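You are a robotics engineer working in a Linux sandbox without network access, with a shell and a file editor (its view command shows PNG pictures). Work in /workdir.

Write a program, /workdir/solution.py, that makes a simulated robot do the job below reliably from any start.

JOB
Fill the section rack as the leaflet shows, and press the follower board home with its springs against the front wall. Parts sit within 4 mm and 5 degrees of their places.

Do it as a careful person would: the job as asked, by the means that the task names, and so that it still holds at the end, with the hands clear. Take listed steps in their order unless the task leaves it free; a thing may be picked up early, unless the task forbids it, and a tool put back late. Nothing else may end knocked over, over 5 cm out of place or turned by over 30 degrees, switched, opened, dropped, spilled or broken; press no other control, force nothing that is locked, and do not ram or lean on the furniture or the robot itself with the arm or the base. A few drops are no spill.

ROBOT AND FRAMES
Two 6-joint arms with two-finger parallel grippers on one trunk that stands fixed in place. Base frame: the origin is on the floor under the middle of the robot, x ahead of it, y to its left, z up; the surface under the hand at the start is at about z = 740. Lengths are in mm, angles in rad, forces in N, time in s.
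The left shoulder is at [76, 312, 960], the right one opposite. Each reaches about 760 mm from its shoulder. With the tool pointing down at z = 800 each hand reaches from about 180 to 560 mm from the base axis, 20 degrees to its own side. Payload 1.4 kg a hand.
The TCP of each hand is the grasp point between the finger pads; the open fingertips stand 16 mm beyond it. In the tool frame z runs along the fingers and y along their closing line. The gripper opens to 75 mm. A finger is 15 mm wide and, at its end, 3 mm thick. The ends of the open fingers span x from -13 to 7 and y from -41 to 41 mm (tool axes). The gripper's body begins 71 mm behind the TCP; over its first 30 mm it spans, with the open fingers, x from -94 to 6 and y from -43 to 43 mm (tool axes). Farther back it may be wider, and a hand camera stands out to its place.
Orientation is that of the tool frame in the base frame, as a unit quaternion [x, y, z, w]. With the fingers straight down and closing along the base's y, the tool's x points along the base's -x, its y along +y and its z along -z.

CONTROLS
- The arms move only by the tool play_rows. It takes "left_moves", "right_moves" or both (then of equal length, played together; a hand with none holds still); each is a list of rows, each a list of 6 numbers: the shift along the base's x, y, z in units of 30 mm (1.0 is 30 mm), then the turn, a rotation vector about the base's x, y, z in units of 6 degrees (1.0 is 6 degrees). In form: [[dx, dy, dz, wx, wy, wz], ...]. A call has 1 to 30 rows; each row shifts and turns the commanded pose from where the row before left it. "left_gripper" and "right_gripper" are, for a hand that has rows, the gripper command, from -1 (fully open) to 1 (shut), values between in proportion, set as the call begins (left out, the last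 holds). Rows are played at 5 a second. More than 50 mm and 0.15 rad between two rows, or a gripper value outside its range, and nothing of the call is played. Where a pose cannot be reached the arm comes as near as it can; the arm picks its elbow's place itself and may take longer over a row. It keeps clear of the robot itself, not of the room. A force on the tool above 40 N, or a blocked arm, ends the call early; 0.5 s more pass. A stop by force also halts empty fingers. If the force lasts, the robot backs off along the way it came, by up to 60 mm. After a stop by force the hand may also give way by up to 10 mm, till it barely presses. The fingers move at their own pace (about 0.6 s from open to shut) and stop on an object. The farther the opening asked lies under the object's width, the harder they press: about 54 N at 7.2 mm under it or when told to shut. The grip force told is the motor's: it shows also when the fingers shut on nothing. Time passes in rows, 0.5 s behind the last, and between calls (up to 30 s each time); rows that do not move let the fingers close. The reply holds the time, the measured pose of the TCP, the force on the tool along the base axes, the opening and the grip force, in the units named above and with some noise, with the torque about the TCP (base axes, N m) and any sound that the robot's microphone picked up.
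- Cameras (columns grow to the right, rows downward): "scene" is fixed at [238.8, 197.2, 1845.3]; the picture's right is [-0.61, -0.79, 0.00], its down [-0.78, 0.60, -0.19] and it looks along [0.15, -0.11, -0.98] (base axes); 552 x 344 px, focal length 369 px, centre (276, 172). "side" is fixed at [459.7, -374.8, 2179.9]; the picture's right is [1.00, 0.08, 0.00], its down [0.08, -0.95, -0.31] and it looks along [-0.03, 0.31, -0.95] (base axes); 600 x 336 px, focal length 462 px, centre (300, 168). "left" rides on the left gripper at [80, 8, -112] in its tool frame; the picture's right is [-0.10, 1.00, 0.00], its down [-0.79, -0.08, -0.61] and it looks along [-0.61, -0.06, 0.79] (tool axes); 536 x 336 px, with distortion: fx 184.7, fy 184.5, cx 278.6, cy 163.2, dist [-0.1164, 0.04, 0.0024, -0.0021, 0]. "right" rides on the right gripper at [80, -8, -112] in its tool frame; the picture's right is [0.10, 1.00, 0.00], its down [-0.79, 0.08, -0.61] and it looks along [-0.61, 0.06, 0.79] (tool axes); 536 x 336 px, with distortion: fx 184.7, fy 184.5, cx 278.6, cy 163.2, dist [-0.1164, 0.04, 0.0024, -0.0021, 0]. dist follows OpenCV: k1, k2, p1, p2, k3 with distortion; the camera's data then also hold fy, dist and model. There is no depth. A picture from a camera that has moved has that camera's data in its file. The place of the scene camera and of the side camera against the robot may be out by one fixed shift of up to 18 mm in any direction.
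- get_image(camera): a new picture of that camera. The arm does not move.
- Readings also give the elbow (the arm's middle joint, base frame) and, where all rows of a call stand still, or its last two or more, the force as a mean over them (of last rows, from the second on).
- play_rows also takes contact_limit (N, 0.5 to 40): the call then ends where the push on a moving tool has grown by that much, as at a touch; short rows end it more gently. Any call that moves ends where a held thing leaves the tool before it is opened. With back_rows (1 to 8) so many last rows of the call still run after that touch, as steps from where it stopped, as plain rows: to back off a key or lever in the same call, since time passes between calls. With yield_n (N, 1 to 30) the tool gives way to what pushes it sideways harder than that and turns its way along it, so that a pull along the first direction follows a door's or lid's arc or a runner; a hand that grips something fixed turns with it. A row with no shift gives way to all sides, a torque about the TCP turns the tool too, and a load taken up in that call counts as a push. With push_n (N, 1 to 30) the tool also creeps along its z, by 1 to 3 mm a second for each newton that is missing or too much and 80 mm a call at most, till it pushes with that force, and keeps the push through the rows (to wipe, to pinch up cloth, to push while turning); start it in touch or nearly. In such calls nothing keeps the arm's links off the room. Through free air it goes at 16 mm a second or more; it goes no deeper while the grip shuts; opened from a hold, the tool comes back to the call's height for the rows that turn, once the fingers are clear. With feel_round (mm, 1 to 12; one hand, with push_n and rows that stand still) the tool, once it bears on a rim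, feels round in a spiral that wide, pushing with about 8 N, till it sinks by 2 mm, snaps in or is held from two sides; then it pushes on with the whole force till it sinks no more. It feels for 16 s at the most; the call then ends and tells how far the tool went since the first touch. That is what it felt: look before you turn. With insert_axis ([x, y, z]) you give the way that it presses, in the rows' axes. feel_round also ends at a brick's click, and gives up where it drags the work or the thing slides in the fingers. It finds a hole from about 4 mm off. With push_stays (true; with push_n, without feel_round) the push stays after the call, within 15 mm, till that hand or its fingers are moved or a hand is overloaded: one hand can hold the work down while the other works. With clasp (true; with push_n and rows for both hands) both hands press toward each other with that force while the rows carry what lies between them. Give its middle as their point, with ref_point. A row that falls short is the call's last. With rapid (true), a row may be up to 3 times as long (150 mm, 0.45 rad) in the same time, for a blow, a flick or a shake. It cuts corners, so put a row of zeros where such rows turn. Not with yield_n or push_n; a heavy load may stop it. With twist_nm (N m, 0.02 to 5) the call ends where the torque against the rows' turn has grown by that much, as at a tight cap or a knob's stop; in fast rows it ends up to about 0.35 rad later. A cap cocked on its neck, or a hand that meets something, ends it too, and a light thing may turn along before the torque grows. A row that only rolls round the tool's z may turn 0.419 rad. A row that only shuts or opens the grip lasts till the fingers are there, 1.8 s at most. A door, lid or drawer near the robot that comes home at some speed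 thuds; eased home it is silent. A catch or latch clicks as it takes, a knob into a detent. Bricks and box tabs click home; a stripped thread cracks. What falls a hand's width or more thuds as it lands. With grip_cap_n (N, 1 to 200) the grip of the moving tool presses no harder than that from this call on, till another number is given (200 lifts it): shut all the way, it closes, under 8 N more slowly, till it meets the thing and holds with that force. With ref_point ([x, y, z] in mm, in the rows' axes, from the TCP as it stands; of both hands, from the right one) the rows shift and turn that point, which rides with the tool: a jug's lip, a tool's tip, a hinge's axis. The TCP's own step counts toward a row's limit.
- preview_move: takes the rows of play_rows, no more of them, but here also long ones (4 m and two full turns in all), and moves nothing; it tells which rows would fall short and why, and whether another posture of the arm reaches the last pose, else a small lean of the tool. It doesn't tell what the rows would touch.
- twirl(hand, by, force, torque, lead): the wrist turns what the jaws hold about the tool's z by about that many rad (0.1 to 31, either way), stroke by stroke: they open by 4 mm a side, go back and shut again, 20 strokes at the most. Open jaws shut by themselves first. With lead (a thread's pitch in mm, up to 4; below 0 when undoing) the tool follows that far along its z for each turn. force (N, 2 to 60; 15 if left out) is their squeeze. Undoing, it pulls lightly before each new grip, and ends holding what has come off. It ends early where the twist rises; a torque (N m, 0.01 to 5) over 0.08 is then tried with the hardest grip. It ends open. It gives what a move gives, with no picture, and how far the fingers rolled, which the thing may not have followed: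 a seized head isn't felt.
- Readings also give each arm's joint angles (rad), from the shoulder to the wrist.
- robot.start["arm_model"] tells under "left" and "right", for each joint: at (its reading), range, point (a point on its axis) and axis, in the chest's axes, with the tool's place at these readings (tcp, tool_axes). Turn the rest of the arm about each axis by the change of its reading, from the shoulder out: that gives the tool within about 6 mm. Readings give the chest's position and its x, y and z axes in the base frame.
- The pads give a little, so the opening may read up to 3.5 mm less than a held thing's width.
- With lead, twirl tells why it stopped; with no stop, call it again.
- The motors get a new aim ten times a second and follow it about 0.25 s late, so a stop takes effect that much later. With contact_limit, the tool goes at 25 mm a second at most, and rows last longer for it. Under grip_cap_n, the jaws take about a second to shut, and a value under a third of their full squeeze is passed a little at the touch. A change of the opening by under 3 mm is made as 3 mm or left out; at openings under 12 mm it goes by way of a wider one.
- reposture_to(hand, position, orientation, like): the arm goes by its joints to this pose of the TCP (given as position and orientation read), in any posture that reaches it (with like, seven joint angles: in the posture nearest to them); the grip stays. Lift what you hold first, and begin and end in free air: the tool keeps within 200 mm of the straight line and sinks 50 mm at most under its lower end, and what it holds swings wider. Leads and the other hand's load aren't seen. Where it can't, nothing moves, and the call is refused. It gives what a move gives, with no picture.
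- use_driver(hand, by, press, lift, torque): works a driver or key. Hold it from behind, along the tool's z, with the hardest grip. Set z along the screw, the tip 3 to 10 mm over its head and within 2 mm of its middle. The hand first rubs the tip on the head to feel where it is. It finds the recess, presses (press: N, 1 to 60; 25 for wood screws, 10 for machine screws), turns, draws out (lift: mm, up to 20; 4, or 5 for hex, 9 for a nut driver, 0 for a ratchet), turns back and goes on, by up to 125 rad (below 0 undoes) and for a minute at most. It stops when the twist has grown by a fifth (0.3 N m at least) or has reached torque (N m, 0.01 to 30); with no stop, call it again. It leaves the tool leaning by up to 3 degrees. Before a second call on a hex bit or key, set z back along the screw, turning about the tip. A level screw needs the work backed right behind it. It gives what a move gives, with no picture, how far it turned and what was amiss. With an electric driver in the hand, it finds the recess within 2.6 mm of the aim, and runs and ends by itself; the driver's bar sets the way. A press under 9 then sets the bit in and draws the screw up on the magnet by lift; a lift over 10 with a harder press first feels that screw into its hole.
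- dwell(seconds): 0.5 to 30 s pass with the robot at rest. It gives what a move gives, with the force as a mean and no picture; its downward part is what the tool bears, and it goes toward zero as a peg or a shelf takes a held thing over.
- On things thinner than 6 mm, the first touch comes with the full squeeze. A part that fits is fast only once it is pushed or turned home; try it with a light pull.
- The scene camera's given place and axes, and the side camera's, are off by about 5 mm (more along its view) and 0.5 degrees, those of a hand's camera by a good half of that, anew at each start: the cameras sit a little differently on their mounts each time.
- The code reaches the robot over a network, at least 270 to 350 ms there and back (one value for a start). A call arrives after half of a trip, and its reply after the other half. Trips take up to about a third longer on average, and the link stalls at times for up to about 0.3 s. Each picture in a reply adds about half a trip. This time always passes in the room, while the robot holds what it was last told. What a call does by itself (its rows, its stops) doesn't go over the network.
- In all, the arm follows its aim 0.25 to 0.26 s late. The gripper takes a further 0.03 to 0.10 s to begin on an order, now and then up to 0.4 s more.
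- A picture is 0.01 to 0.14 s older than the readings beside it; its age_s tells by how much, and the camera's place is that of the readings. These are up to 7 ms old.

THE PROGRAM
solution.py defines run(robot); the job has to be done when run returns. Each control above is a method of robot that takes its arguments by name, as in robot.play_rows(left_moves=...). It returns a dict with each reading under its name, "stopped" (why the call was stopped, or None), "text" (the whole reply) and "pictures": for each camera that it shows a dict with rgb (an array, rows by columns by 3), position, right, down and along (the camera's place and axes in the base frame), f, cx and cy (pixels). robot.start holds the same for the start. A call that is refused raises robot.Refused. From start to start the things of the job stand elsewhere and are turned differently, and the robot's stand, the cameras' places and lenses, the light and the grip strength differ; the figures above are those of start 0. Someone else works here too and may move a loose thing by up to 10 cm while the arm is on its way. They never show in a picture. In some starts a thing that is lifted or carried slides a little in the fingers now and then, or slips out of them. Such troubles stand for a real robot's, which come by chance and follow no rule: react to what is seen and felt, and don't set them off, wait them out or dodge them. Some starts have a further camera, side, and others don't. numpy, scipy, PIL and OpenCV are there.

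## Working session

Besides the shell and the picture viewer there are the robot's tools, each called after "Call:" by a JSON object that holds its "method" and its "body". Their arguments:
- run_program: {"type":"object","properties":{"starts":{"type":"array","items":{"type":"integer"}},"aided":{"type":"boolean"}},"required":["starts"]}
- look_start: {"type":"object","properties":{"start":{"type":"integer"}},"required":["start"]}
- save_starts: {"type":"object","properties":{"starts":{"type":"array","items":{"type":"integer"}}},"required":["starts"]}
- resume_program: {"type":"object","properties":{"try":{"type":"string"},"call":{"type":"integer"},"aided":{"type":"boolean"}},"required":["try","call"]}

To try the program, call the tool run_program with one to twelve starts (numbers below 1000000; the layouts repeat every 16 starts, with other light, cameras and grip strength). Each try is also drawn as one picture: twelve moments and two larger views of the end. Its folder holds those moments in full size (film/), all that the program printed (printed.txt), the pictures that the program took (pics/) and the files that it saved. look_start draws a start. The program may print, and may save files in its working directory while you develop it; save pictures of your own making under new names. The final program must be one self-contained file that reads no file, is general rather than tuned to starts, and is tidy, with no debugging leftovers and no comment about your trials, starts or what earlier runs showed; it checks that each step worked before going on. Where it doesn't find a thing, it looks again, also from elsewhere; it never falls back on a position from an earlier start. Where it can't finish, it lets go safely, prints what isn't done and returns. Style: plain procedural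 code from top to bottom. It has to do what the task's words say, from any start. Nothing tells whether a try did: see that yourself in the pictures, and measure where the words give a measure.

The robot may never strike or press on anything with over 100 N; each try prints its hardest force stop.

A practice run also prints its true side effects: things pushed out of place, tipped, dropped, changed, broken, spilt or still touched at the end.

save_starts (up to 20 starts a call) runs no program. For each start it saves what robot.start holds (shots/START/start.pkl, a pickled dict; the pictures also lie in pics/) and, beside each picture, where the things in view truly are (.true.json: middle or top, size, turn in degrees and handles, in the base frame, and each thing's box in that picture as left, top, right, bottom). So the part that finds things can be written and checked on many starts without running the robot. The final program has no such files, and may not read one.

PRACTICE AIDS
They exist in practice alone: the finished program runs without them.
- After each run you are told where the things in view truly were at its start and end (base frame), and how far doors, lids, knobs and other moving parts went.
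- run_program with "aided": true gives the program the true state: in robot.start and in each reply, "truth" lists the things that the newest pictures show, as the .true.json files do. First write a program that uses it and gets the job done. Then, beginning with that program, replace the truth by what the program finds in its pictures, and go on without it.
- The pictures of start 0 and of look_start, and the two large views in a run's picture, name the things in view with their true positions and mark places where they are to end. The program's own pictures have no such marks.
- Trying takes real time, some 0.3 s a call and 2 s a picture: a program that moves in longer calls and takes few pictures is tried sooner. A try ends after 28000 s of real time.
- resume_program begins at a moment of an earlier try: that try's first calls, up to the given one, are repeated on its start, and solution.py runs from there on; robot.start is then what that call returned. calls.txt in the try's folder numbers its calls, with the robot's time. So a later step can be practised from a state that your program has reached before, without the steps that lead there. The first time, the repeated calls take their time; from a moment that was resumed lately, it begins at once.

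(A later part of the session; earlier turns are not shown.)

```bash
cd /workdir && ls && wc -l src/*.py ex/*.py && cat src/10_geometry.py src/20_shapes.py
```

```text
__pycache__
aik.py
ba1.py
ba2.py
ba3.py
ba4.py
ba5.pkl
ba5.py
build.sh
core.py
ex
ex.py
fit5.pkl
kin.py
lib0.py
mont.py
pics
runs
shots
solution.py
src
src_old
start0
t1.py
t2.py
t3.py
t4.py
t5.py
t6.py
t7.py
t8.py
t9.py
v
vis0.py
  159 src/10_geometry.py
   90 src/20_shapes.py
  260 src/30_vision.py
  134 src/40_motion.py
   89 src/50_paths.py
   67 src/60_plan.py
  127 src/65_handle.py
   84 src/70_insert.py
   59 src/dbg.py
   29 ex/common.py
   53 ex/e1.py
   66 ex/e2.py
   60 ex/e3.py
   15 ex/e4.py
   19 ex/e5.py
   32 ex/e6.py
   23 ex/e7.py
   16 ex/e8.py
   28 ex/e9.py
 1410 total
import cv2
import numpy as np
from scipy.spatial.transform import Rotation

HANDS = ('left', 'right')
TABLE = 740.0
DOWN = np.diag([-1.0, 1.0, -1.0, 1.0])


# ---------------------------------------------------------------- poses

def pose(R=np.eye(3), p=(0, 0, 0)):
    M = np.eye(4)
    M[:3, :3], M[:3, 3] = R, p
    return M


def shift(x=0.0, y=0.0, z=0.0):
    return pose(p=(x, y, z))


def twist(v):
    """Pose from a shift (mm) and a rotation vector (rad)."""
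    return pose(cv2.Rodrigues(np.array(v[3:], float))[0], v[:3])


def turn(x=0.0, y=0.0, z=0.0):
    """Pose from a rotation vector in degrees."""
    return twist(np.r_[0, 0, 0, np.radians([x, y, z])])


def about(axis, angles):
    """Poses turned about one axis (0, 1 or 2) by angles in rad."""
    M = np.zeros(np.shape(angles) + (4, 4)) + np.eye(4)
    a, b = (axis + 1) % 3, (axis + 2) % 3
    M[..., a, a] = M[..., b, b] = np.cos(angles)
    M[..., b, a], M[..., a, b] = np.sin(angles), -np.sin(angles)
    return M


def untwist(M):
    return np.r_[M[:3, 3], Rotation.from_matrix(M[:3, :3]).as_rotvec()]


def inverse(M):
    return pose(M[:3, :3].T, -M[:3, :3].T @ M[:3, 3])


def carry(M):
    """The matrix that takes a twist in the frame M to the same motion as a twist in M's parent frame."""
    A = np.kron(np.eye(2), M[:3, :3])
    A[:3, 3:] = np.cross(M[:3, 3], M[:3, :3].T).T
    return A


def apply(M, points):
    return np.asarray(points, float) @ np.swapaxes(M[..., :3, :3], -1, -2) + M[..., None, :3, 3]


def spread_of(x, y, z, about_x, about_y, about_z):
    return np.r_[x, y, z, np.radians([about_x, about_y, about_z])]


def yaw_of(M):
    return np.degrees(np.arctan2(M[1, 0], M[0, 0]))


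def tilt_of(M):
    return np.degrees(np.arccos(np.clip(M[2, 2], -1, 1)))


def between(A, B, step=10.0):
    """Poses on the straight way from A to B, without A."""
    v = untwist(inverse(A) @ B)
    n = int(max(np.linalg.norm(v[:3]), 200 * np.linalg.norm(v[3:])) / step) + 1
    return np.array([A @ twist(v * k / n) for k in range(1, n + 1)])


# ---------------------------------------------------------------- arms

SIDE = {'left': 1, 'right': -1}
Q_LOW = np.array([-2.583, -1.536, 0.035, -1.536, 0.035, -2.059])
Q_HIGH = np.array([3.019, 2.059, 3.054, 1.536, 3.107, 2.059])
UPPER_ARM, FOREARM, FOREARM_BEND = 264.0, np.hypot(245, 60), np.arctan2(60, 245)
WRIST_LINK, WRIST_TO_TCP = 74.0, np.array([44.0, 0.0, 166.35])


def shoulder(hand):
    return np.array([60.0, 300.0 * SIDE[hand], 960.0])


def forward(hand, q):
    """Tool poses for joint angles (..., 6)."""
    s, q = SIDE[hand], np.asarray(q, float)
    heading, fore = -s * q[..., 0], q[..., 1] + q[..., 2] - FOREARM_BEND
    lean = np.pi - q[..., 1] - q[..., 2] - q[..., 3]
    r = 20 + UPPER_ARM * np.sin(q[..., 1]) + FOREARM * np.sin(fore) + WRIST_LINK * np.sin(lean)
    z = UPPER_ARM * np.cos(q[..., 1]) + FOREARM * np.cos(fore) - WRIST_LINK * np.cos(lean)
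    M = about(2, heading) @ about(1, -lean) @ about(0, s * (q[..., 4] - np.pi / 2)) @ about(2, s * q[..., 5]) @ DOWN
    M[..., :3, 3] = (np.stack([r * np.cos(heading), r * np.sin(heading), z], -1)
                     + shoulder(hand) + M[..., :3, :3] @ WRIST_TO_TCP)
    return M


def backward(hand, M):
    """Joint angles for tool poses (..., 4, 4); the elbow is past its end where they are too far."""
    s, R = SIDE[hand], M[..., :3, :3]
    w = M[..., :3, 3] - R @ WRIST_TO_TCP - shoulder(hand)
    heading = np.arctan2(w[..., 1], w[..., 0])
    c, n, d = np.cos(heading), np.sin(heading), R[..., 2]
    lean = np.arctan2(d[..., 0] * c + d[..., 1] * n, -d[..., 2])
    r = np.hypot(w[..., 0], w[..., 1]) - 20 - WRIST_LINK * np.sin(lean)
    z = w[..., 2] + WRIST_LINK * np.cos(lean)
    bend = np.arccos(np.clip((r * r + z * z - UPPER_ARM ** 2 - FOREARM ** 2) / (2 * UPPER_ARM * FOREARM), -1, 1))
    q2 = np.arctan2(r, z) - np.arctan2(FOREARM * np.sin(bend), UPPER_ARM + FOREARM * np.cos(bend))
    q3 = np.where(bend > 0.2, bend + FOREARM_BEND, -1.0)
    q4 = np.pi - lean - q2 - bend - FOREARM_BEND
    q5 = np.pi / 2 + s * np.arcsin(np.clip(d[..., 1] * c - d[..., 0] * n, -1, 1))
    x0 = np.stack([-np.cos(lean) * c, -np.cos(lean) * n, -np.sin(lean)], -1)
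    q6 = -s * np.arctan2((np.cross(x0, R[..., 0]) * d).sum(-1), (x0 * R[..., 0]).sum(-1))
    return np.stack([-s * heading, q2, q3, q4, q5, q6], -1)


def slack(q):
    """How far (rad) the joints are from their nearest end."""
    return np.minimum(q - Q_LOW, Q_HIGH - q).min(-1)


def loads(q):
    """The arm's own weight on shoulder, elbow and wrist, each about 1 when stretched out."""
    upper, fore, hand = np.sin(q[..., 1]), np.sin(q[..., 1] + q[..., 2] - 0.15), np.sin(q[..., 1:4].sum(-1))
    return np.stack([0.55 * upper + 0.4 * fore + 0.1 * hand, 0.8 * fore + 0.25 * hand, hand], -1)


# An arm's calibration: where the hand truly is, against what the motors read.
OFFSET, SAG, BASE, MOUNT, TRIM = slice(0, 6), slice(6, 9), slice(9, 15), slice(15, 21), slice(21, 27)
TRIM_SPREAD = spread_of(0.6, 0.6, 0.6, 0.2, 0.2, 0.2)
ARM_SPREAD = np.r_[np.radians([0.6, 0.8, 0.8, 3.5, 2.5, 3.0]), np.radians([0.5] * 3), spread_of(12, 8, 4, 0.4, 0.6, 0.1),
                   spread_of(2, 2, 3, 0.3, 0.3, 0.3), TRIM_SPREAD]


def joint_error(cal, q):
    error = np.zeros_like(q) + cal[OFFSET]
    error[..., 1:4] += cal[SAG] * (loads(q) - [0.6, 0.7, 0.0])
    return error


def base_of(hand, cal):
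    return shift(*shoulder(hand)) @ twist(cal[BASE]) @ shift(*-shoulder(hand))


def true_tool(hand, cal, q):
    return base_of(hand, cal) @ forward(hand, q + joint_error(cal, q)) @ twist(cal[TRIM])


def joints_for(hand, cal, M):
    """Motor angles that put the tool truly at M."""
    q = backward(hand, inverse(base_of(hand, cal)) @ M @ inverse(twist(cal[TRIM])))
    return q - joint_error(cal, q - cal[OFFSET])

# ---------------------------------------------------------------- shapes
# Each thing has its origin in the middle of its foot, x along its length and z up.
# The rack's x runs along the separators and its front wall is at -y.

RACK_HEIGHT, RACK_FLOOR, RACK_INNER = 116.0, 6.0, (109.0, 114.0)
SLOTS = (62.4, 11.0, -40.4)
HALF = {'rack': (121, 125), 'section': (54, 24), 'separator': (113, 1), 'follower': (108, 5)}
HEIGHT = {'rack': RACK_HEIGHT, 'section': 108.0, 'separator': 88.0, 'follower': 108.0}
FOOT = {'rack': TABLE, 'section': TABLE, 'separator': TABLE + 8, 'follower': TABLE + 8}
NOTCH = 19.4
PLAIN, TOP, GROOVE = 0, 1, 2

# A finger from its tip back: z, thickness and the x of its slanted edge, in the tool frame.
FINGER = np.array([(16, 2.5, -3), (0, 6.5, -9), (-20, 12.5, -25), (-40, 20.5, -43), (-52, 24, -60), (-62, 24, -94)])


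def box(x0, x1, y0, y1, z0, z1):
    return [(x0, y0, z0), (x1, y1, z1)]


def outline(x, y, z, style):
    """A level rectangle, run so that its inside lies to the left."""
    c = [(-x, -y, z), (x, -y, z), (x, y, z), (-x, y, z)]
    return [(c[k], c[(k + 1) % 4], style) for k in range(4)]


def shape_of(kind):
    """Edges (from, to, style) and solid boxes of a thing."""
    if kind == 'fingers':
        edges = []
        for s in (-1, 1):
            edges += [((6.5, s * 40.9, 7), (6.5, s * 43.9, -10), PLAIN),
                      ((6.5, s * 44.8, -13), (6.5, s * 56.5, -41), PLAIN),
                      ((-7, s * 35.5, 2), (-42, s * 37.4, -40), PLAIN)]
        return edges, []
    (x, y), h = HALF[kind], HEIGHT[kind]
    edges = outline(x, y, 0, PLAIN) + [((s * x, t * y, 0), (s * x, t * y, h), PLAIN) for s in (-1, 1) for t in (-1, 1)]
    boxes = [box(-x, x, -y, y, 0, h)]
    if kind == 'rack':
        a, b = RACK_INNER
        edges += outline(x, y, h, TOP) + [(q, p, style) for p, q, style in outline(a, b, h, TOP)]
        boxes = [box(-x, -a, -y, y, 0, h), box(a, x, -y, y, 0, h), box(-a, a, -y, -b, 0, h), box(-a, a, b, y, 0, h),
                 box(-14, 14, -b, b, 0, RACK_FLOOR), box(-a, -93, -b, b, 0, RACK_FLOOR), box(93, a, -b, b, 0, RACK_FLOOR)]
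        for s in (-1, 1):
            edges += [((s * 14, -s * b, RACK_FLOOR), (s * 14, s * b, RACK_FLOOR), TOP),
                      ((s * 93, s * b, RACK_FLOOR), (s * 93, -s * b, RACK_FLOOR), TOP),
                      ((16, s * b, 0), (91, s * b, 0), PLAIN), ((-16, s * b, 0), (-91, s * b, 0), PLAIN)]
            edges += [((s * a, slot, 22), (s * a, slot, h - 8), GROOVE) for slot in SLOTS]
    elif kind == 'section':
        edges = [e for e in edges if e[0][0] == e[1][0]]
        boxes = [box(-x, x, -NOTCH, NOTCH, 0, h), box(-x, -46, -y, y, 0, h), box(46, x, -y, y, 0, h)]
        for s in (-1, 1):
            edges += [((s * x, -s * y, h), (s * x, s * y, h), TOP),
                      ((s * 36, s * NOTCH, h), (-s * 36, s * NOTCH, h), TOP),
                      ((s * 53, s * y, h), (s * 47, s * y, h), TOP), ((-s * 47, s * y, h), (-s * 53, s * y, h), TOP),
                      ((s * 36, s * NOTCH, 0), (-s * 36, s * NOTCH, 0), PLAIN)]
    else:
        edges += outline(x, y, h, TOP)
    return edges, boxes


def sampled(kind, step=5.0):
    """Points along the edges of a thing with their directions and styles, and its boxes."""
    edges, boxes = shape_of(kind)
    points, along, styles, numbers = [], [], [], []
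    for number, (p, q, style) in enumerate(edges):
        d = np.subtract(q, p)
        n = max(2, int(np.linalg.norm(d) / step))
        points += [p + d * (k + 0.5) / n for k in range(n)]
        along += [d / np.linalg.norm(d)] * n
        styles += [style] * n
        numbers += [number] * n
    return {'points': np.array(points), 'along': np.array(along), 'style': np.array(styles),
            'edge': np.array(numbers), 'boxes': np.array(boxes, float).reshape(-1, 2, 3)}


SHAPES = {kind: sampled(kind) for kind in ('rack', 'section', 'separator', 'follower', 'fingers')}


def finger_points(side, opening):
    return np.array([(x, side * (opening / 2 + y), z) for z, thick, back in FINGER
                     for x in (back, 7) for y in (0, thick)], float)



def hand_boxes(opening):
    w = opening / 2
    return np.array([box(-94, 8, -46, 46, -220, -62), box(60, 102, -28, 28, -133, -89), box(-10, 7, -w - 7, w + 7, -5, 16),
                     box(-30, 7, -w - 14, w + 14, -25, -5), box(-62, 7, -w - 24, w + 24, -62, -25)], float)
```

```bash
cd /workdir && cat src/30_vision.py src/40_motion.py
```

```text
# ---------------------------------------------------------------- pictures

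def project(view, X):
    """Pixels of points in the camera's frame, and their derivatives by those points."""
    z = np.maximum(X[:, 2], 1.0)
    x, y = X[:, 0] / z, X[:, 1] / z
    k1, k2, p1, p2, k3 = view['dist']
    r2 = np.minimum(x * x + y * y, 9.0)
    g, dg = 1 + r2 * (k1 + r2 * (k2 + r2 * k3)), 2 * (k1 + r2 * (2 * k2 + 3 * r2 * k3))
    uv = np.c_[x * g + 2 * p1 * x * y + p2 * (r2 + 2 * x * x), y * g + p1 * (r2 + 2 * y * y) + 2 * p2 * x * y]
    a, b, c = g + dg * x * x, dg * x * y, g + dg * y * y
    D = np.stack([np.c_[a, b, -a * x - b * y], np.c_[b, c, -b * x - c * y]], 1) / z[:, None, None]
    return uv * view['focal'] + view['centre'], D * view['focal'][:, None]


def camera_of(picture):
    axes = np.array([picture['right'], picture['down'], picture['along']]).T
    return pose(Rotation.from_matrix(axes).as_matrix(), picture['position'])


def smoothed(rgb):
    image = cv2.GaussianBlur(rgb.astype(np.float32), (0, 0), 0.6)
    return image * (190 / np.percentile(image, 97))


def make_view(W, hand, picture):
    """A hand camera's picture with the arms' joints and the pixels that its own gripper leaves free."""
    joints = dict(W['joints'])
    joints[hand] = backward(hand, camera_of(picture) @ inverse(W['mount'][hand]))
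    view = {'hand': hand, 'joints': joints, 'opening': dict(W['opening']), 'rgb': picture['rgb'],
            'image': smoothed(picture['rgb']), 'dist': picture['dist'], 'focal': np.array([picture['f'], picture['fy']]),
            'centre': np.array([picture['cx'], picture['cy']]) - 0.5, 'fingers': False}
    free = np.ones(view['image'].shape[:2], np.uint8)
    body = [(x, y, z) for x in (-40, 8) for y in (-46, 46) for z in (-62, -125)]
    to_camera = inverse(W['mount'][hand] @ twist(W['cal'][hand][MOUNT]))
    for points in (finger_points(-1, W['opening'][hand]), finger_points(1, W['opening'][hand]), body):
        uv = project(view, apply(to_camera, points))[0]
        cv2.fillConvexPoly(free, cv2.convexHull(np.round(uv).astype(np.int32)), 0)
    view['free'] = cv2.erode(free, np.ones((7, 7), np.uint8), borderValue=0)
    return view


def is_free(view, uv):
    rows, columns = view['free'].shape
    return view['free'][np.clip(uv[:, 1], 0, rows - 1).astype(int), np.clip(uv[:, 0], 0, columns - 1).astype(int)] > 0


def is_hidden(points, eye, solids, beyond=1.0):
    """Which rays from the eye meet one of the solids (boxes, pose) before they reach their points."""
    hidden = np.zeros(len(points), bool)
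    for boxes, M in solids:
        back = inverse(M)
        start = apply(back, [eye])
        ray = (apply(back, points) - start + 1e-9).T[:, None]
        t0, t1 = (boxes[:, 0] + 0.2 - start).T[..., None] / ray, (boxes[:, 1] - 0.2 - start).T[..., None] / ray
        enter, leave = np.minimum(t0, t1).max(0), np.maximum(t0, t1).min(0)
        hidden |= ((enter < leave) & (leave > 0) & (enter < beyond)).any(0)
    return hidden


def find_edges(view, uv, normal, style, reach):
    """Offset (px) of the likeliest picture edge along each normal, and a weight for it."""
    steps = np.arange(-np.ceil(reach.max()) - 2.5, np.ceil(reach.max()) + 2.6, 0.5)
    colour = 0
    for aside in (-1.2, 0, 1.2):
        xy = uv[:, None] + normal[:, None] * steps[:, None] + aside * (normal[:, ::-1] * [1, -1])[:, None]
        xy = xy.astype(np.float32)
        colour = colour + cv2.remap(view['image'], xy[..., 0], xy[..., 1], cv2.INTER_LINEAR,
                                    borderMode=cv2.BORDER_REPLICATE) / 3
    change = colour[:, 6:-2] - colour[:, 2:-6]
    strength = np.linalg.norm(change, axis=2)
    strength = np.where(((style == TOP) & (reach > 3))[:, None] & (change[..., 0] > 0), 0.25 * strength, strength)
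    groove = 1.5 * (colour[:, :-8, 0] + colour[:, 8:, 0] - 2 * colour[:, 4:-4, 0])
    strength = np.where((style == GROOVE)[:, None], np.maximum(groove, 0), strength)
    steps = steps[5:-5]
    before, here, after = strength[:, :-2], strength[:, 1:-1], strength[:, 2:]
    score = ((here >= before) & (here > after) & (np.abs(steps) <= reach[:, None])) * np.minimum(here, 40)
    score = score * np.exp(-(steps / reach[:, None]) ** 2)
    at = np.arange(len(uv)), score.argmax(1)
    fine = 0.25 * (before[at] - after[at]) / np.minimum(before[at] - 2 * here[at] + after[at], -1e-6)
    return steps[at[1]] + np.clip(fine, -0.25, 0.25), np.clip((here[at] - 5) / 14, 0, 1) * (score[at] > 0)


# ---------------------------------------------------------------- the estimate of arms and things
# One Kalman filter holds both arms' calibrations and the poses of all things. A held thing's pose is
# kept in its tool's frame.

ARM_AT = {'left': slice(0, 27), 'right': slice(27, 54)}


def standing(kind, mm, degrees):
    """How unsure the pose of a thing is that stands on the table or in its stand."""
    sway = {'separator': 1.5, 'follower': 0.8}.get(kind, 0.05)
    return spread_of(mm, mm, 0.1, sway, 0.05, degrees)


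def unsettle(W, things, frame, spread):
    """Allow for these things having moved together, by a twist of a frame given beside their poses."""
    A = np.zeros((len(W['cov']), 6))
    for thing in things:
        A[thing['at']] = carry(inverse(thing['pose']) @ frame) * spread
    W['cov'] = W['cov'] + A @ A.T


def put_at(W, thing, M, spread, frame=None):
    """Forget what was known of a thing's pose."""
    thing['pose'] = M
    W['cov'][thing['at'], :] = W['cov'][:, thing['at']] = 0
    unsettle(W, [thing], M if frame is None else frame, spread)


def add_thing(W, kind, M, spread):
    n = len(W['cov'])
    W['cov'] = np.pad(W['cov'], (0, 6))
    thing = {'kind': kind, 'hand': None, 'at': slice(n, n + 6), 'placed': False, 'seen': (0, 0.0)}
    put_at(W, thing, M, spread)
    W['things'].append(thing)
    return thing


def tool_of(W, hand):
    return true_tool(hand, W['cal'][hand], W['joints'][hand])


def pose_of(W, thing):
    return tool_of(W, thing['hand']) @ thing['pose'] if thing['hand'] else thing['pose']


def eye_of(W, view):
    hand = view['hand']
    cal = W['cal'][hand]
    return true_tool(hand, cal, view['joints'][hand]) @ W['mount'][hand] @ twist(cal[MOUNT])


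def tool_slopes(hand, cal, q):
    """The tool's twist in its own frame per unit of each calibration value."""
    moved = inverse(true_tool(hand, cal, q)) @ np.array([true_tool(hand, cal + d, q) for d in np.eye(len(cal)) * 1e-5])
    return np.c_[moved[:, :3, 3], moved[:, 2, 1], moved[:, 0, 2], moved[:, 1, 0]].T / 1e-5


def slopes_in(M, points, pull):
    """Change of pull . point per twist of the frame M, for points that ride in it."""
    local = pull @ M[:3, :3]
    return np.c_[local, np.cross(apply(inverse(M), points), local)]


def edge_points(W, view, things, dx):
    """The edge points of things that a view should show, with the estimate moved by dx."""
    hand = view['hand']
    if 'slopes' not in view:
        view['slopes'] = {h: tool_slopes(h, W['cal'][h], view['joints'][h]) for h in HANDS}
    cal = {h: W['cal'][h] + dx[ARM_AT[h]] for h in HANDS}
    tools = {h: true_tool(h, cal[h], view['joints'][h]) for h in HANDS}
    eye = tools[hand] @ W['mount'][hand] @ twist(cal[hand][MOUNT])
    place = {id(t): tools.get(t['hand'], np.eye(4)) @ t['pose'] @ twist(dx[t['at']]) for t in W['things']}
    if view['fingers']:
        things = things + [{'kind': 'fingers', 'hand': hand}]
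    frames = [place.get(id(t), tools[hand]) for t in things]
    shapes = [SHAPES[t['kind']] for t in things]
    owner = np.repeat(np.arange(len(things)), [len(shape['edge']) for shape in shapes])
    points = np.concatenate([apply(M, shape['points']) for M, shape in zip(frames, shapes)])
    along = np.concatenate([shape['along'] @ M[:3, :3].T for M, shape in zip(frames, shapes)])
    style, edge = (np.concatenate([shape[key] for shape in shapes]) for key in ('style', 'edge'))
    X = apply(inverse(eye), points)
    uv, D = project(view, X)
    tangent = np.einsum('nij,nj->ni', D, along @ eye[:3, :3])
    length = np.linalg.norm(tangent, axis=1)
    keep = (X[:, 2] > 20) & (length > 0.15) & is_free(view, uv)
    solids = [(SHAPES[t['kind']]['boxes'], place[id(t)]) for t in W['things']]
    solids += [(hand_boxes(view['opening'][h]), tools[h]) for h in HANDS if h != hand]
    keep[keep] = ~is_hidden(points[keep], eye[:3, 3], solids)
    for number, t in enumerate(things):
        mine = keep & (owner == number)
        if t['kind'] == 'fingers':
            keep[owner == number] = True
        elif t['kind'] == 'separator':
            # of a thin board's twin edges only the outline counts
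            keep[mine] = ~is_hidden(points[mine], eye[:3, 3], [(shapes[number]['boxes'], frames[number])], np.inf)
    points, owner = points[keep], owner[keep]
    normal = tangent[keep, ::-1] * [-1, 1] / length[keep, None]
    pull = np.einsum('ni,nij->nj', normal, D[keep]) @ eye[:3, :3].T
    J = np.zeros((len(points), len(dx)))
    J[:, ARM_AT[hand]] = -slopes_in(tools[hand], points, pull) @ view['slopes'][hand]
    J[:, ARM_AT[hand]][:, MOUNT] = -slopes_in(eye, points, pull)
    for number, t in enumerate(things):
        mine, carrier = owner == number, t['hand']
        if carrier:
            J[mine, ARM_AT[carrier]] += slopes_in(tools[carrier], points[mine], pull[mine]) @ view['slopes'][carrier]
        if t['kind'] != 'fingers':
            J[mine, t['at']] = slopes_in(frames[number], points[mine], pull[mine])
    return uv[keep], normal, style[keep], J, owner, edge[keep]


def fit(W, views, things, dx, reaches):
    """Move the estimate until the things' edges lie on those of the views.

    Returns the move, the new covariance, and each thing's count of points and share of matched ones."""
    prior = np.linalg.inv(W['cov'])
    for limit in reaches:
        rows = []
        for view in views:
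            uv, normal, style, J, owner, edge = edge_points(W, view, things, dx)
            if len(uv):
                doubt = np.sqrt(((J @ W['cov']) * J).sum(1))
                reach = np.clip(3 * doubt + 1, 2, limit)
                offset, weight = find_edges(view, uv, normal, style, reach)
                # points of one edge share their errors
                _, group, size = np.unique(owner * 100 + edge, return_inverse=True, return_counts=True)
                rows.append((J, offset, weight, owner, reach, 1 / (0.25 + 0.06 * size[group])))
        if not rows:
            return dx, W['cov'], [(0, 0.0)] * len(things)
        J, offset, weight, owner, reach, trust = (np.concatenate(column) for column in zip(*rows))
        step = np.zeros_like(dx)
        for _ in range(4):
            w = trust * weight / (1 + ((offset - J @ step) / (reach / 3)) ** 2)
            information = prior + J.T @ (J * w[:, None])
            step = np.linalg.solve(information, J.T @ (w * offset) - prior @ dx)
        dx = dx + step
    match = np.minimum(2 * weight, 1) * np.exp(-(offset - J @ step) ** 2)
    seen = [(int((owner == k).sum()), match[owner == k].sum() / max(1, (owner == k).sum())) for k in range(len(things))]
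    return dx, np.linalg.inv(information), seen


def age_trims(W):
    """The small remainder of an arm's calibration holds only near the posture where it was seen."""
    for hand in HANDS:
        keep = np.exp(-0.03 - np.linalg.norm(W['joints'][hand] - W['trimmed_at'][hand]) / 0.4)
        at = slice(ARM_AT[hand].start + TRIM.start, ARM_AT[hand].stop)
        W['trimmed_at'][hand] = W['joints'][hand]
        W['cal'][hand][TRIM] *= keep
        W['cov'][at, :] *= keep
        W['cov'][:, at] *= keep
        W['cov'][at, at] += np.diag((1 - keep ** 2) * TRIM_SPREAD ** 2)


def update(W, views, things, tries=1):
    """Take views of one moment into the estimate. Things that don't show where expected are left out."""
    age_trims(W)
    root = np.linalg.cholesky(W['cov'])
    starts = [root @ W['random'].normal(size=len(root)) * (k > 0) for k in range(tries)]
    dx, cov, seen = max((fit(W, views, things, start, (14, 9, 6, 4, 2.5, 2)) for start in starts),
                        key=lambda result: sum(count * (share - 0.3) for count, share in result[2]))
    for thing, result in zip(things, seen):
        thing['seen'] = result
    good = [t for t in things if is_seen(t)]
    if not good:
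        return
    dx, cov, _ = fit(W, views, good, dx, (2.5, 2))
    W['cov'] = (cov + cov.T) / 2
    for hand in HANDS:
        W['cal'][hand] += dx[ARM_AT[hand]]
    for thing in W['things']:
        thing['pose'] = thing['pose'] @ twist(dx[thing['at']])


def is_seen(thing):
    count, share = thing['seen']
    return count >= 15 and share > 0.45


# ---------------------------------------------------------------- moving
# A joint moves only once its command leads it by a friction band. Each move adds that lead, and
# learns from where the joint came to rest.

BAND = np.radians([0.45, 0.75, 0.55, 0.8, 0.7, 0.8])
BAND_PER_LOAD = np.radians([0.8, 0.6, 0.0])
SCATTER = np.radians([0.07, 0.14, 0.17, 0.17, 0.1, 0.1])
JOINT_SETS = [[j for j in range(6) if bits >> j & 1] for bits in range(1, 64)]


def read(W, reply):
    """Take in a reply. The coarse joint readings are sharpened by the fine reading of the tool's place."""
    W['reading'] = reply
    for hand in HANDS:
        q = np.delete(reply[hand + '_joint angles'], 2)
        places = forward(hand, q + np.eye(7, 6, -1) * 1e-4)[:, :3, 3]
        J = (places[1:] - places[0]).T / 1e-4
        W['joints'][hand] = q + J.T @ np.linalg.solve(J @ J.T + 1e4 * np.eye(3), reply[hand + '_position'] - places[0])
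        W['opening'][hand] = reply[hand + '_gripper_width']


def lead_for(W, hand, q, way):
    """What to add to the command of joints that go up (1), down (-1) or are to rest (0)."""
    band = BAND.copy()
    band[1:4] += BAND_PER_LOAD * np.abs(loads(q))
    down, up = W['lead'][hand]
    return way * band + np.where(way > 0, up, np.where(way < 0, down, (up + down) / 2))


def play(W, hand, commands, **options):
    """Send joint commands as rows. Returns False if the robot stopped short."""
    rows, last = [], W['command'][hand]
    for M in forward(hand, np.clip(commands, Q_LOW + 0.004, Q_HIGH - 0.004)):
        for step in between(last, M, 29.0 if np.linalg.norm(M[:3, 3] - last[:3, 3]) < 49 else 25.0):
            # the robot takes rows to 0.1 mm and 0.0001 rad
            moved = np.round(step[:3, 3] - last[:3, 3], 1)
            turned = np.round(untwist(step @ inverse(last))[3:], 4)
            rows.append(np.r_[moved / 30, np.degrees(turned) / 6].tolist())
            last = pose(twist(np.r_[0, 0, 0, turned])[:3, :3] @ last[:3, :3], last[:3, 3] + moved)
    for first in range(0, len(rows), 30):
        reply = W['robot'].play_rows(**{hand + '_moves': rows[first:first + 30]}, **options)
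        read(W, reply)
        if reply['stopped'] or 'out of reach' in reply['text']:
            print('STOP', reply['stopped'], [l for l in reply['text'].split('\n') if 'reach' in l])
            W['command'][hand] = forward(hand, W['joints'][hand])
            return False
    W['command'][hand] = last
    return True


def follow(W, hand, path, learn=False, relax=True):
    """Lead the joints along a path of motor angles, one row each."""
    start = W['joints'][hand]
    held, way, commands = start.copy(), np.zeros(6), []
    for q in path:
        moving = np.abs(q - held) > 0.0006
        way, held = np.where(moving, np.sign(q - held), way), np.where(moving, q, held)
        commands.append(q + lead_for(W, hand, q, way))
    goal = path[-1]
    commands += [commands[-1]] * 3 + [goal + lead_for(W, hand, goal, np.zeros(6))] * relax
    done = play(W, hand, np.array(commands))
    log(W, 'follow', hand=hand, start=start, goal=goal, way=way, peak=commands[-2], end=W['joints'][hand], learn=learn, n=len(path), lead=W['lead'][hand], load=getattr(held_by(W, hand), 'get', lambda k: None)('kind'))
    if done and learn:
        miss = np.clip(goal - W['joints'][hand], -0.01, 0.01)
        W['lead'][hand] += 0.6 * miss * [way < 0, way > 0]
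    return done


def go_straight(W, hand, M, step=15.0, **options):
    path = joints_for(hand, W['cal'][hand], between(tool_of(W, hand), M, step))
    if slack(path).min() < 0:
        print('out of reach', hand, np.round(M[:3, 3]))
        return False
    return follow(W, hand, path, **options)


def misses(M, goal, marks):
    """The ways (mm) that marks on the tool have to go from M to the goal; height counts half."""
    return (apply(goal, marks) - apply(M, marks)) * [1, 1, 0.5]


def error_to(W, hand, goal, marks):
    return np.linalg.norm(misses(tool_of(W, hand), goal, marks), axis=1).max()


def settle(W, hand, goal, marks, within):
    """Bring marks on the tool to where they are at the goal, in free air. Each nudge moves few joints."""
    for attempt in range(10):
        error, q = error_to(W, hand, goal, marks), W['joints'][hand]
        if error < within:
            return True
        if error > 6:
            if not go_straight(W, hand, goal, learn=True):
                return False
            continue
        miss = misses(tool_of(W, hand), goal, marks).ravel()
        J = misses(tool_of(W, hand), true_tool(hand, W['cal'][hand], q + np.eye(6) * 1e-4), marks).reshape(6, -1).T / 1e-4
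        nudges = []
        for joints in JOINT_SETS:
            dq = np.zeros(6)
            dq[joints] = np.linalg.solve(J[:, joints].T @ J[:, joints] + 400 * np.eye(len(joints)), J[:, joints].T @ miss)
            if slack(q + dq) > 0:
                nudges.append((((miss - J @ dq) ** 2).sum() + 0.3 * ((J * SCATTER)[:, joints] ** 2).sum(), q + dq))
        if not nudges or not follow(W, hand, [min(nudges, key=lambda nudge: nudge[0])[1]], learn=True):
            return False
    return error_to(W, hand, goal, marks) < within


def joint_steps(a, b, step=0.07):
    n = int(np.abs((b - a) * [1, 1, 0.8, 0.6, 0.6, 0.5]).max() / step) + 1
    return a + (b - a) * np.arange(1, n + 1)[:, None] / n


def set_grip(W, hand, opening):
    read(W, W['robot'].play_rows(**{hand + '_moves': [[0] * 6] * 5, hand + '_gripper': max(-1.0, 1 - opening / 37.5)}))


def snap(W, hand):
    return make_view(W, hand, W['robot'].get_image(camera=hand)['pictures'][hand])


def new_world(robot):
    W = {'robot': robot, 'joints': {}, 'opening': {}, 'things': [], 'random': np.random.default_rng(0),
         'cal': {hand: np.zeros(len(ARM_SPREAD)) for hand in HANDS}, 'cov': np.diag(np.tile(ARM_SPREAD, 2) ** 2),
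         'lead': {hand: np.zeros((2, 6)) for hand in HANDS}}
    for cal in W['cal'].values():
        cal[SAG], cal[BASE] = np.radians([0.4, -0.1, 0.6]), spread_of(0, 0, 0, 0, -0.5, 0)
    read(W, robot.start)
    W['trimmed_at'] = dict(W['joints'])
    W['command'] = {hand: forward(hand, W['joints'][hand]) for hand in HANDS}
    W['mount'] = {hand: inverse(W['command'][hand]) @ camera_of(robot.start['pictures'][hand]) for hand in HANDS}
    return W
```

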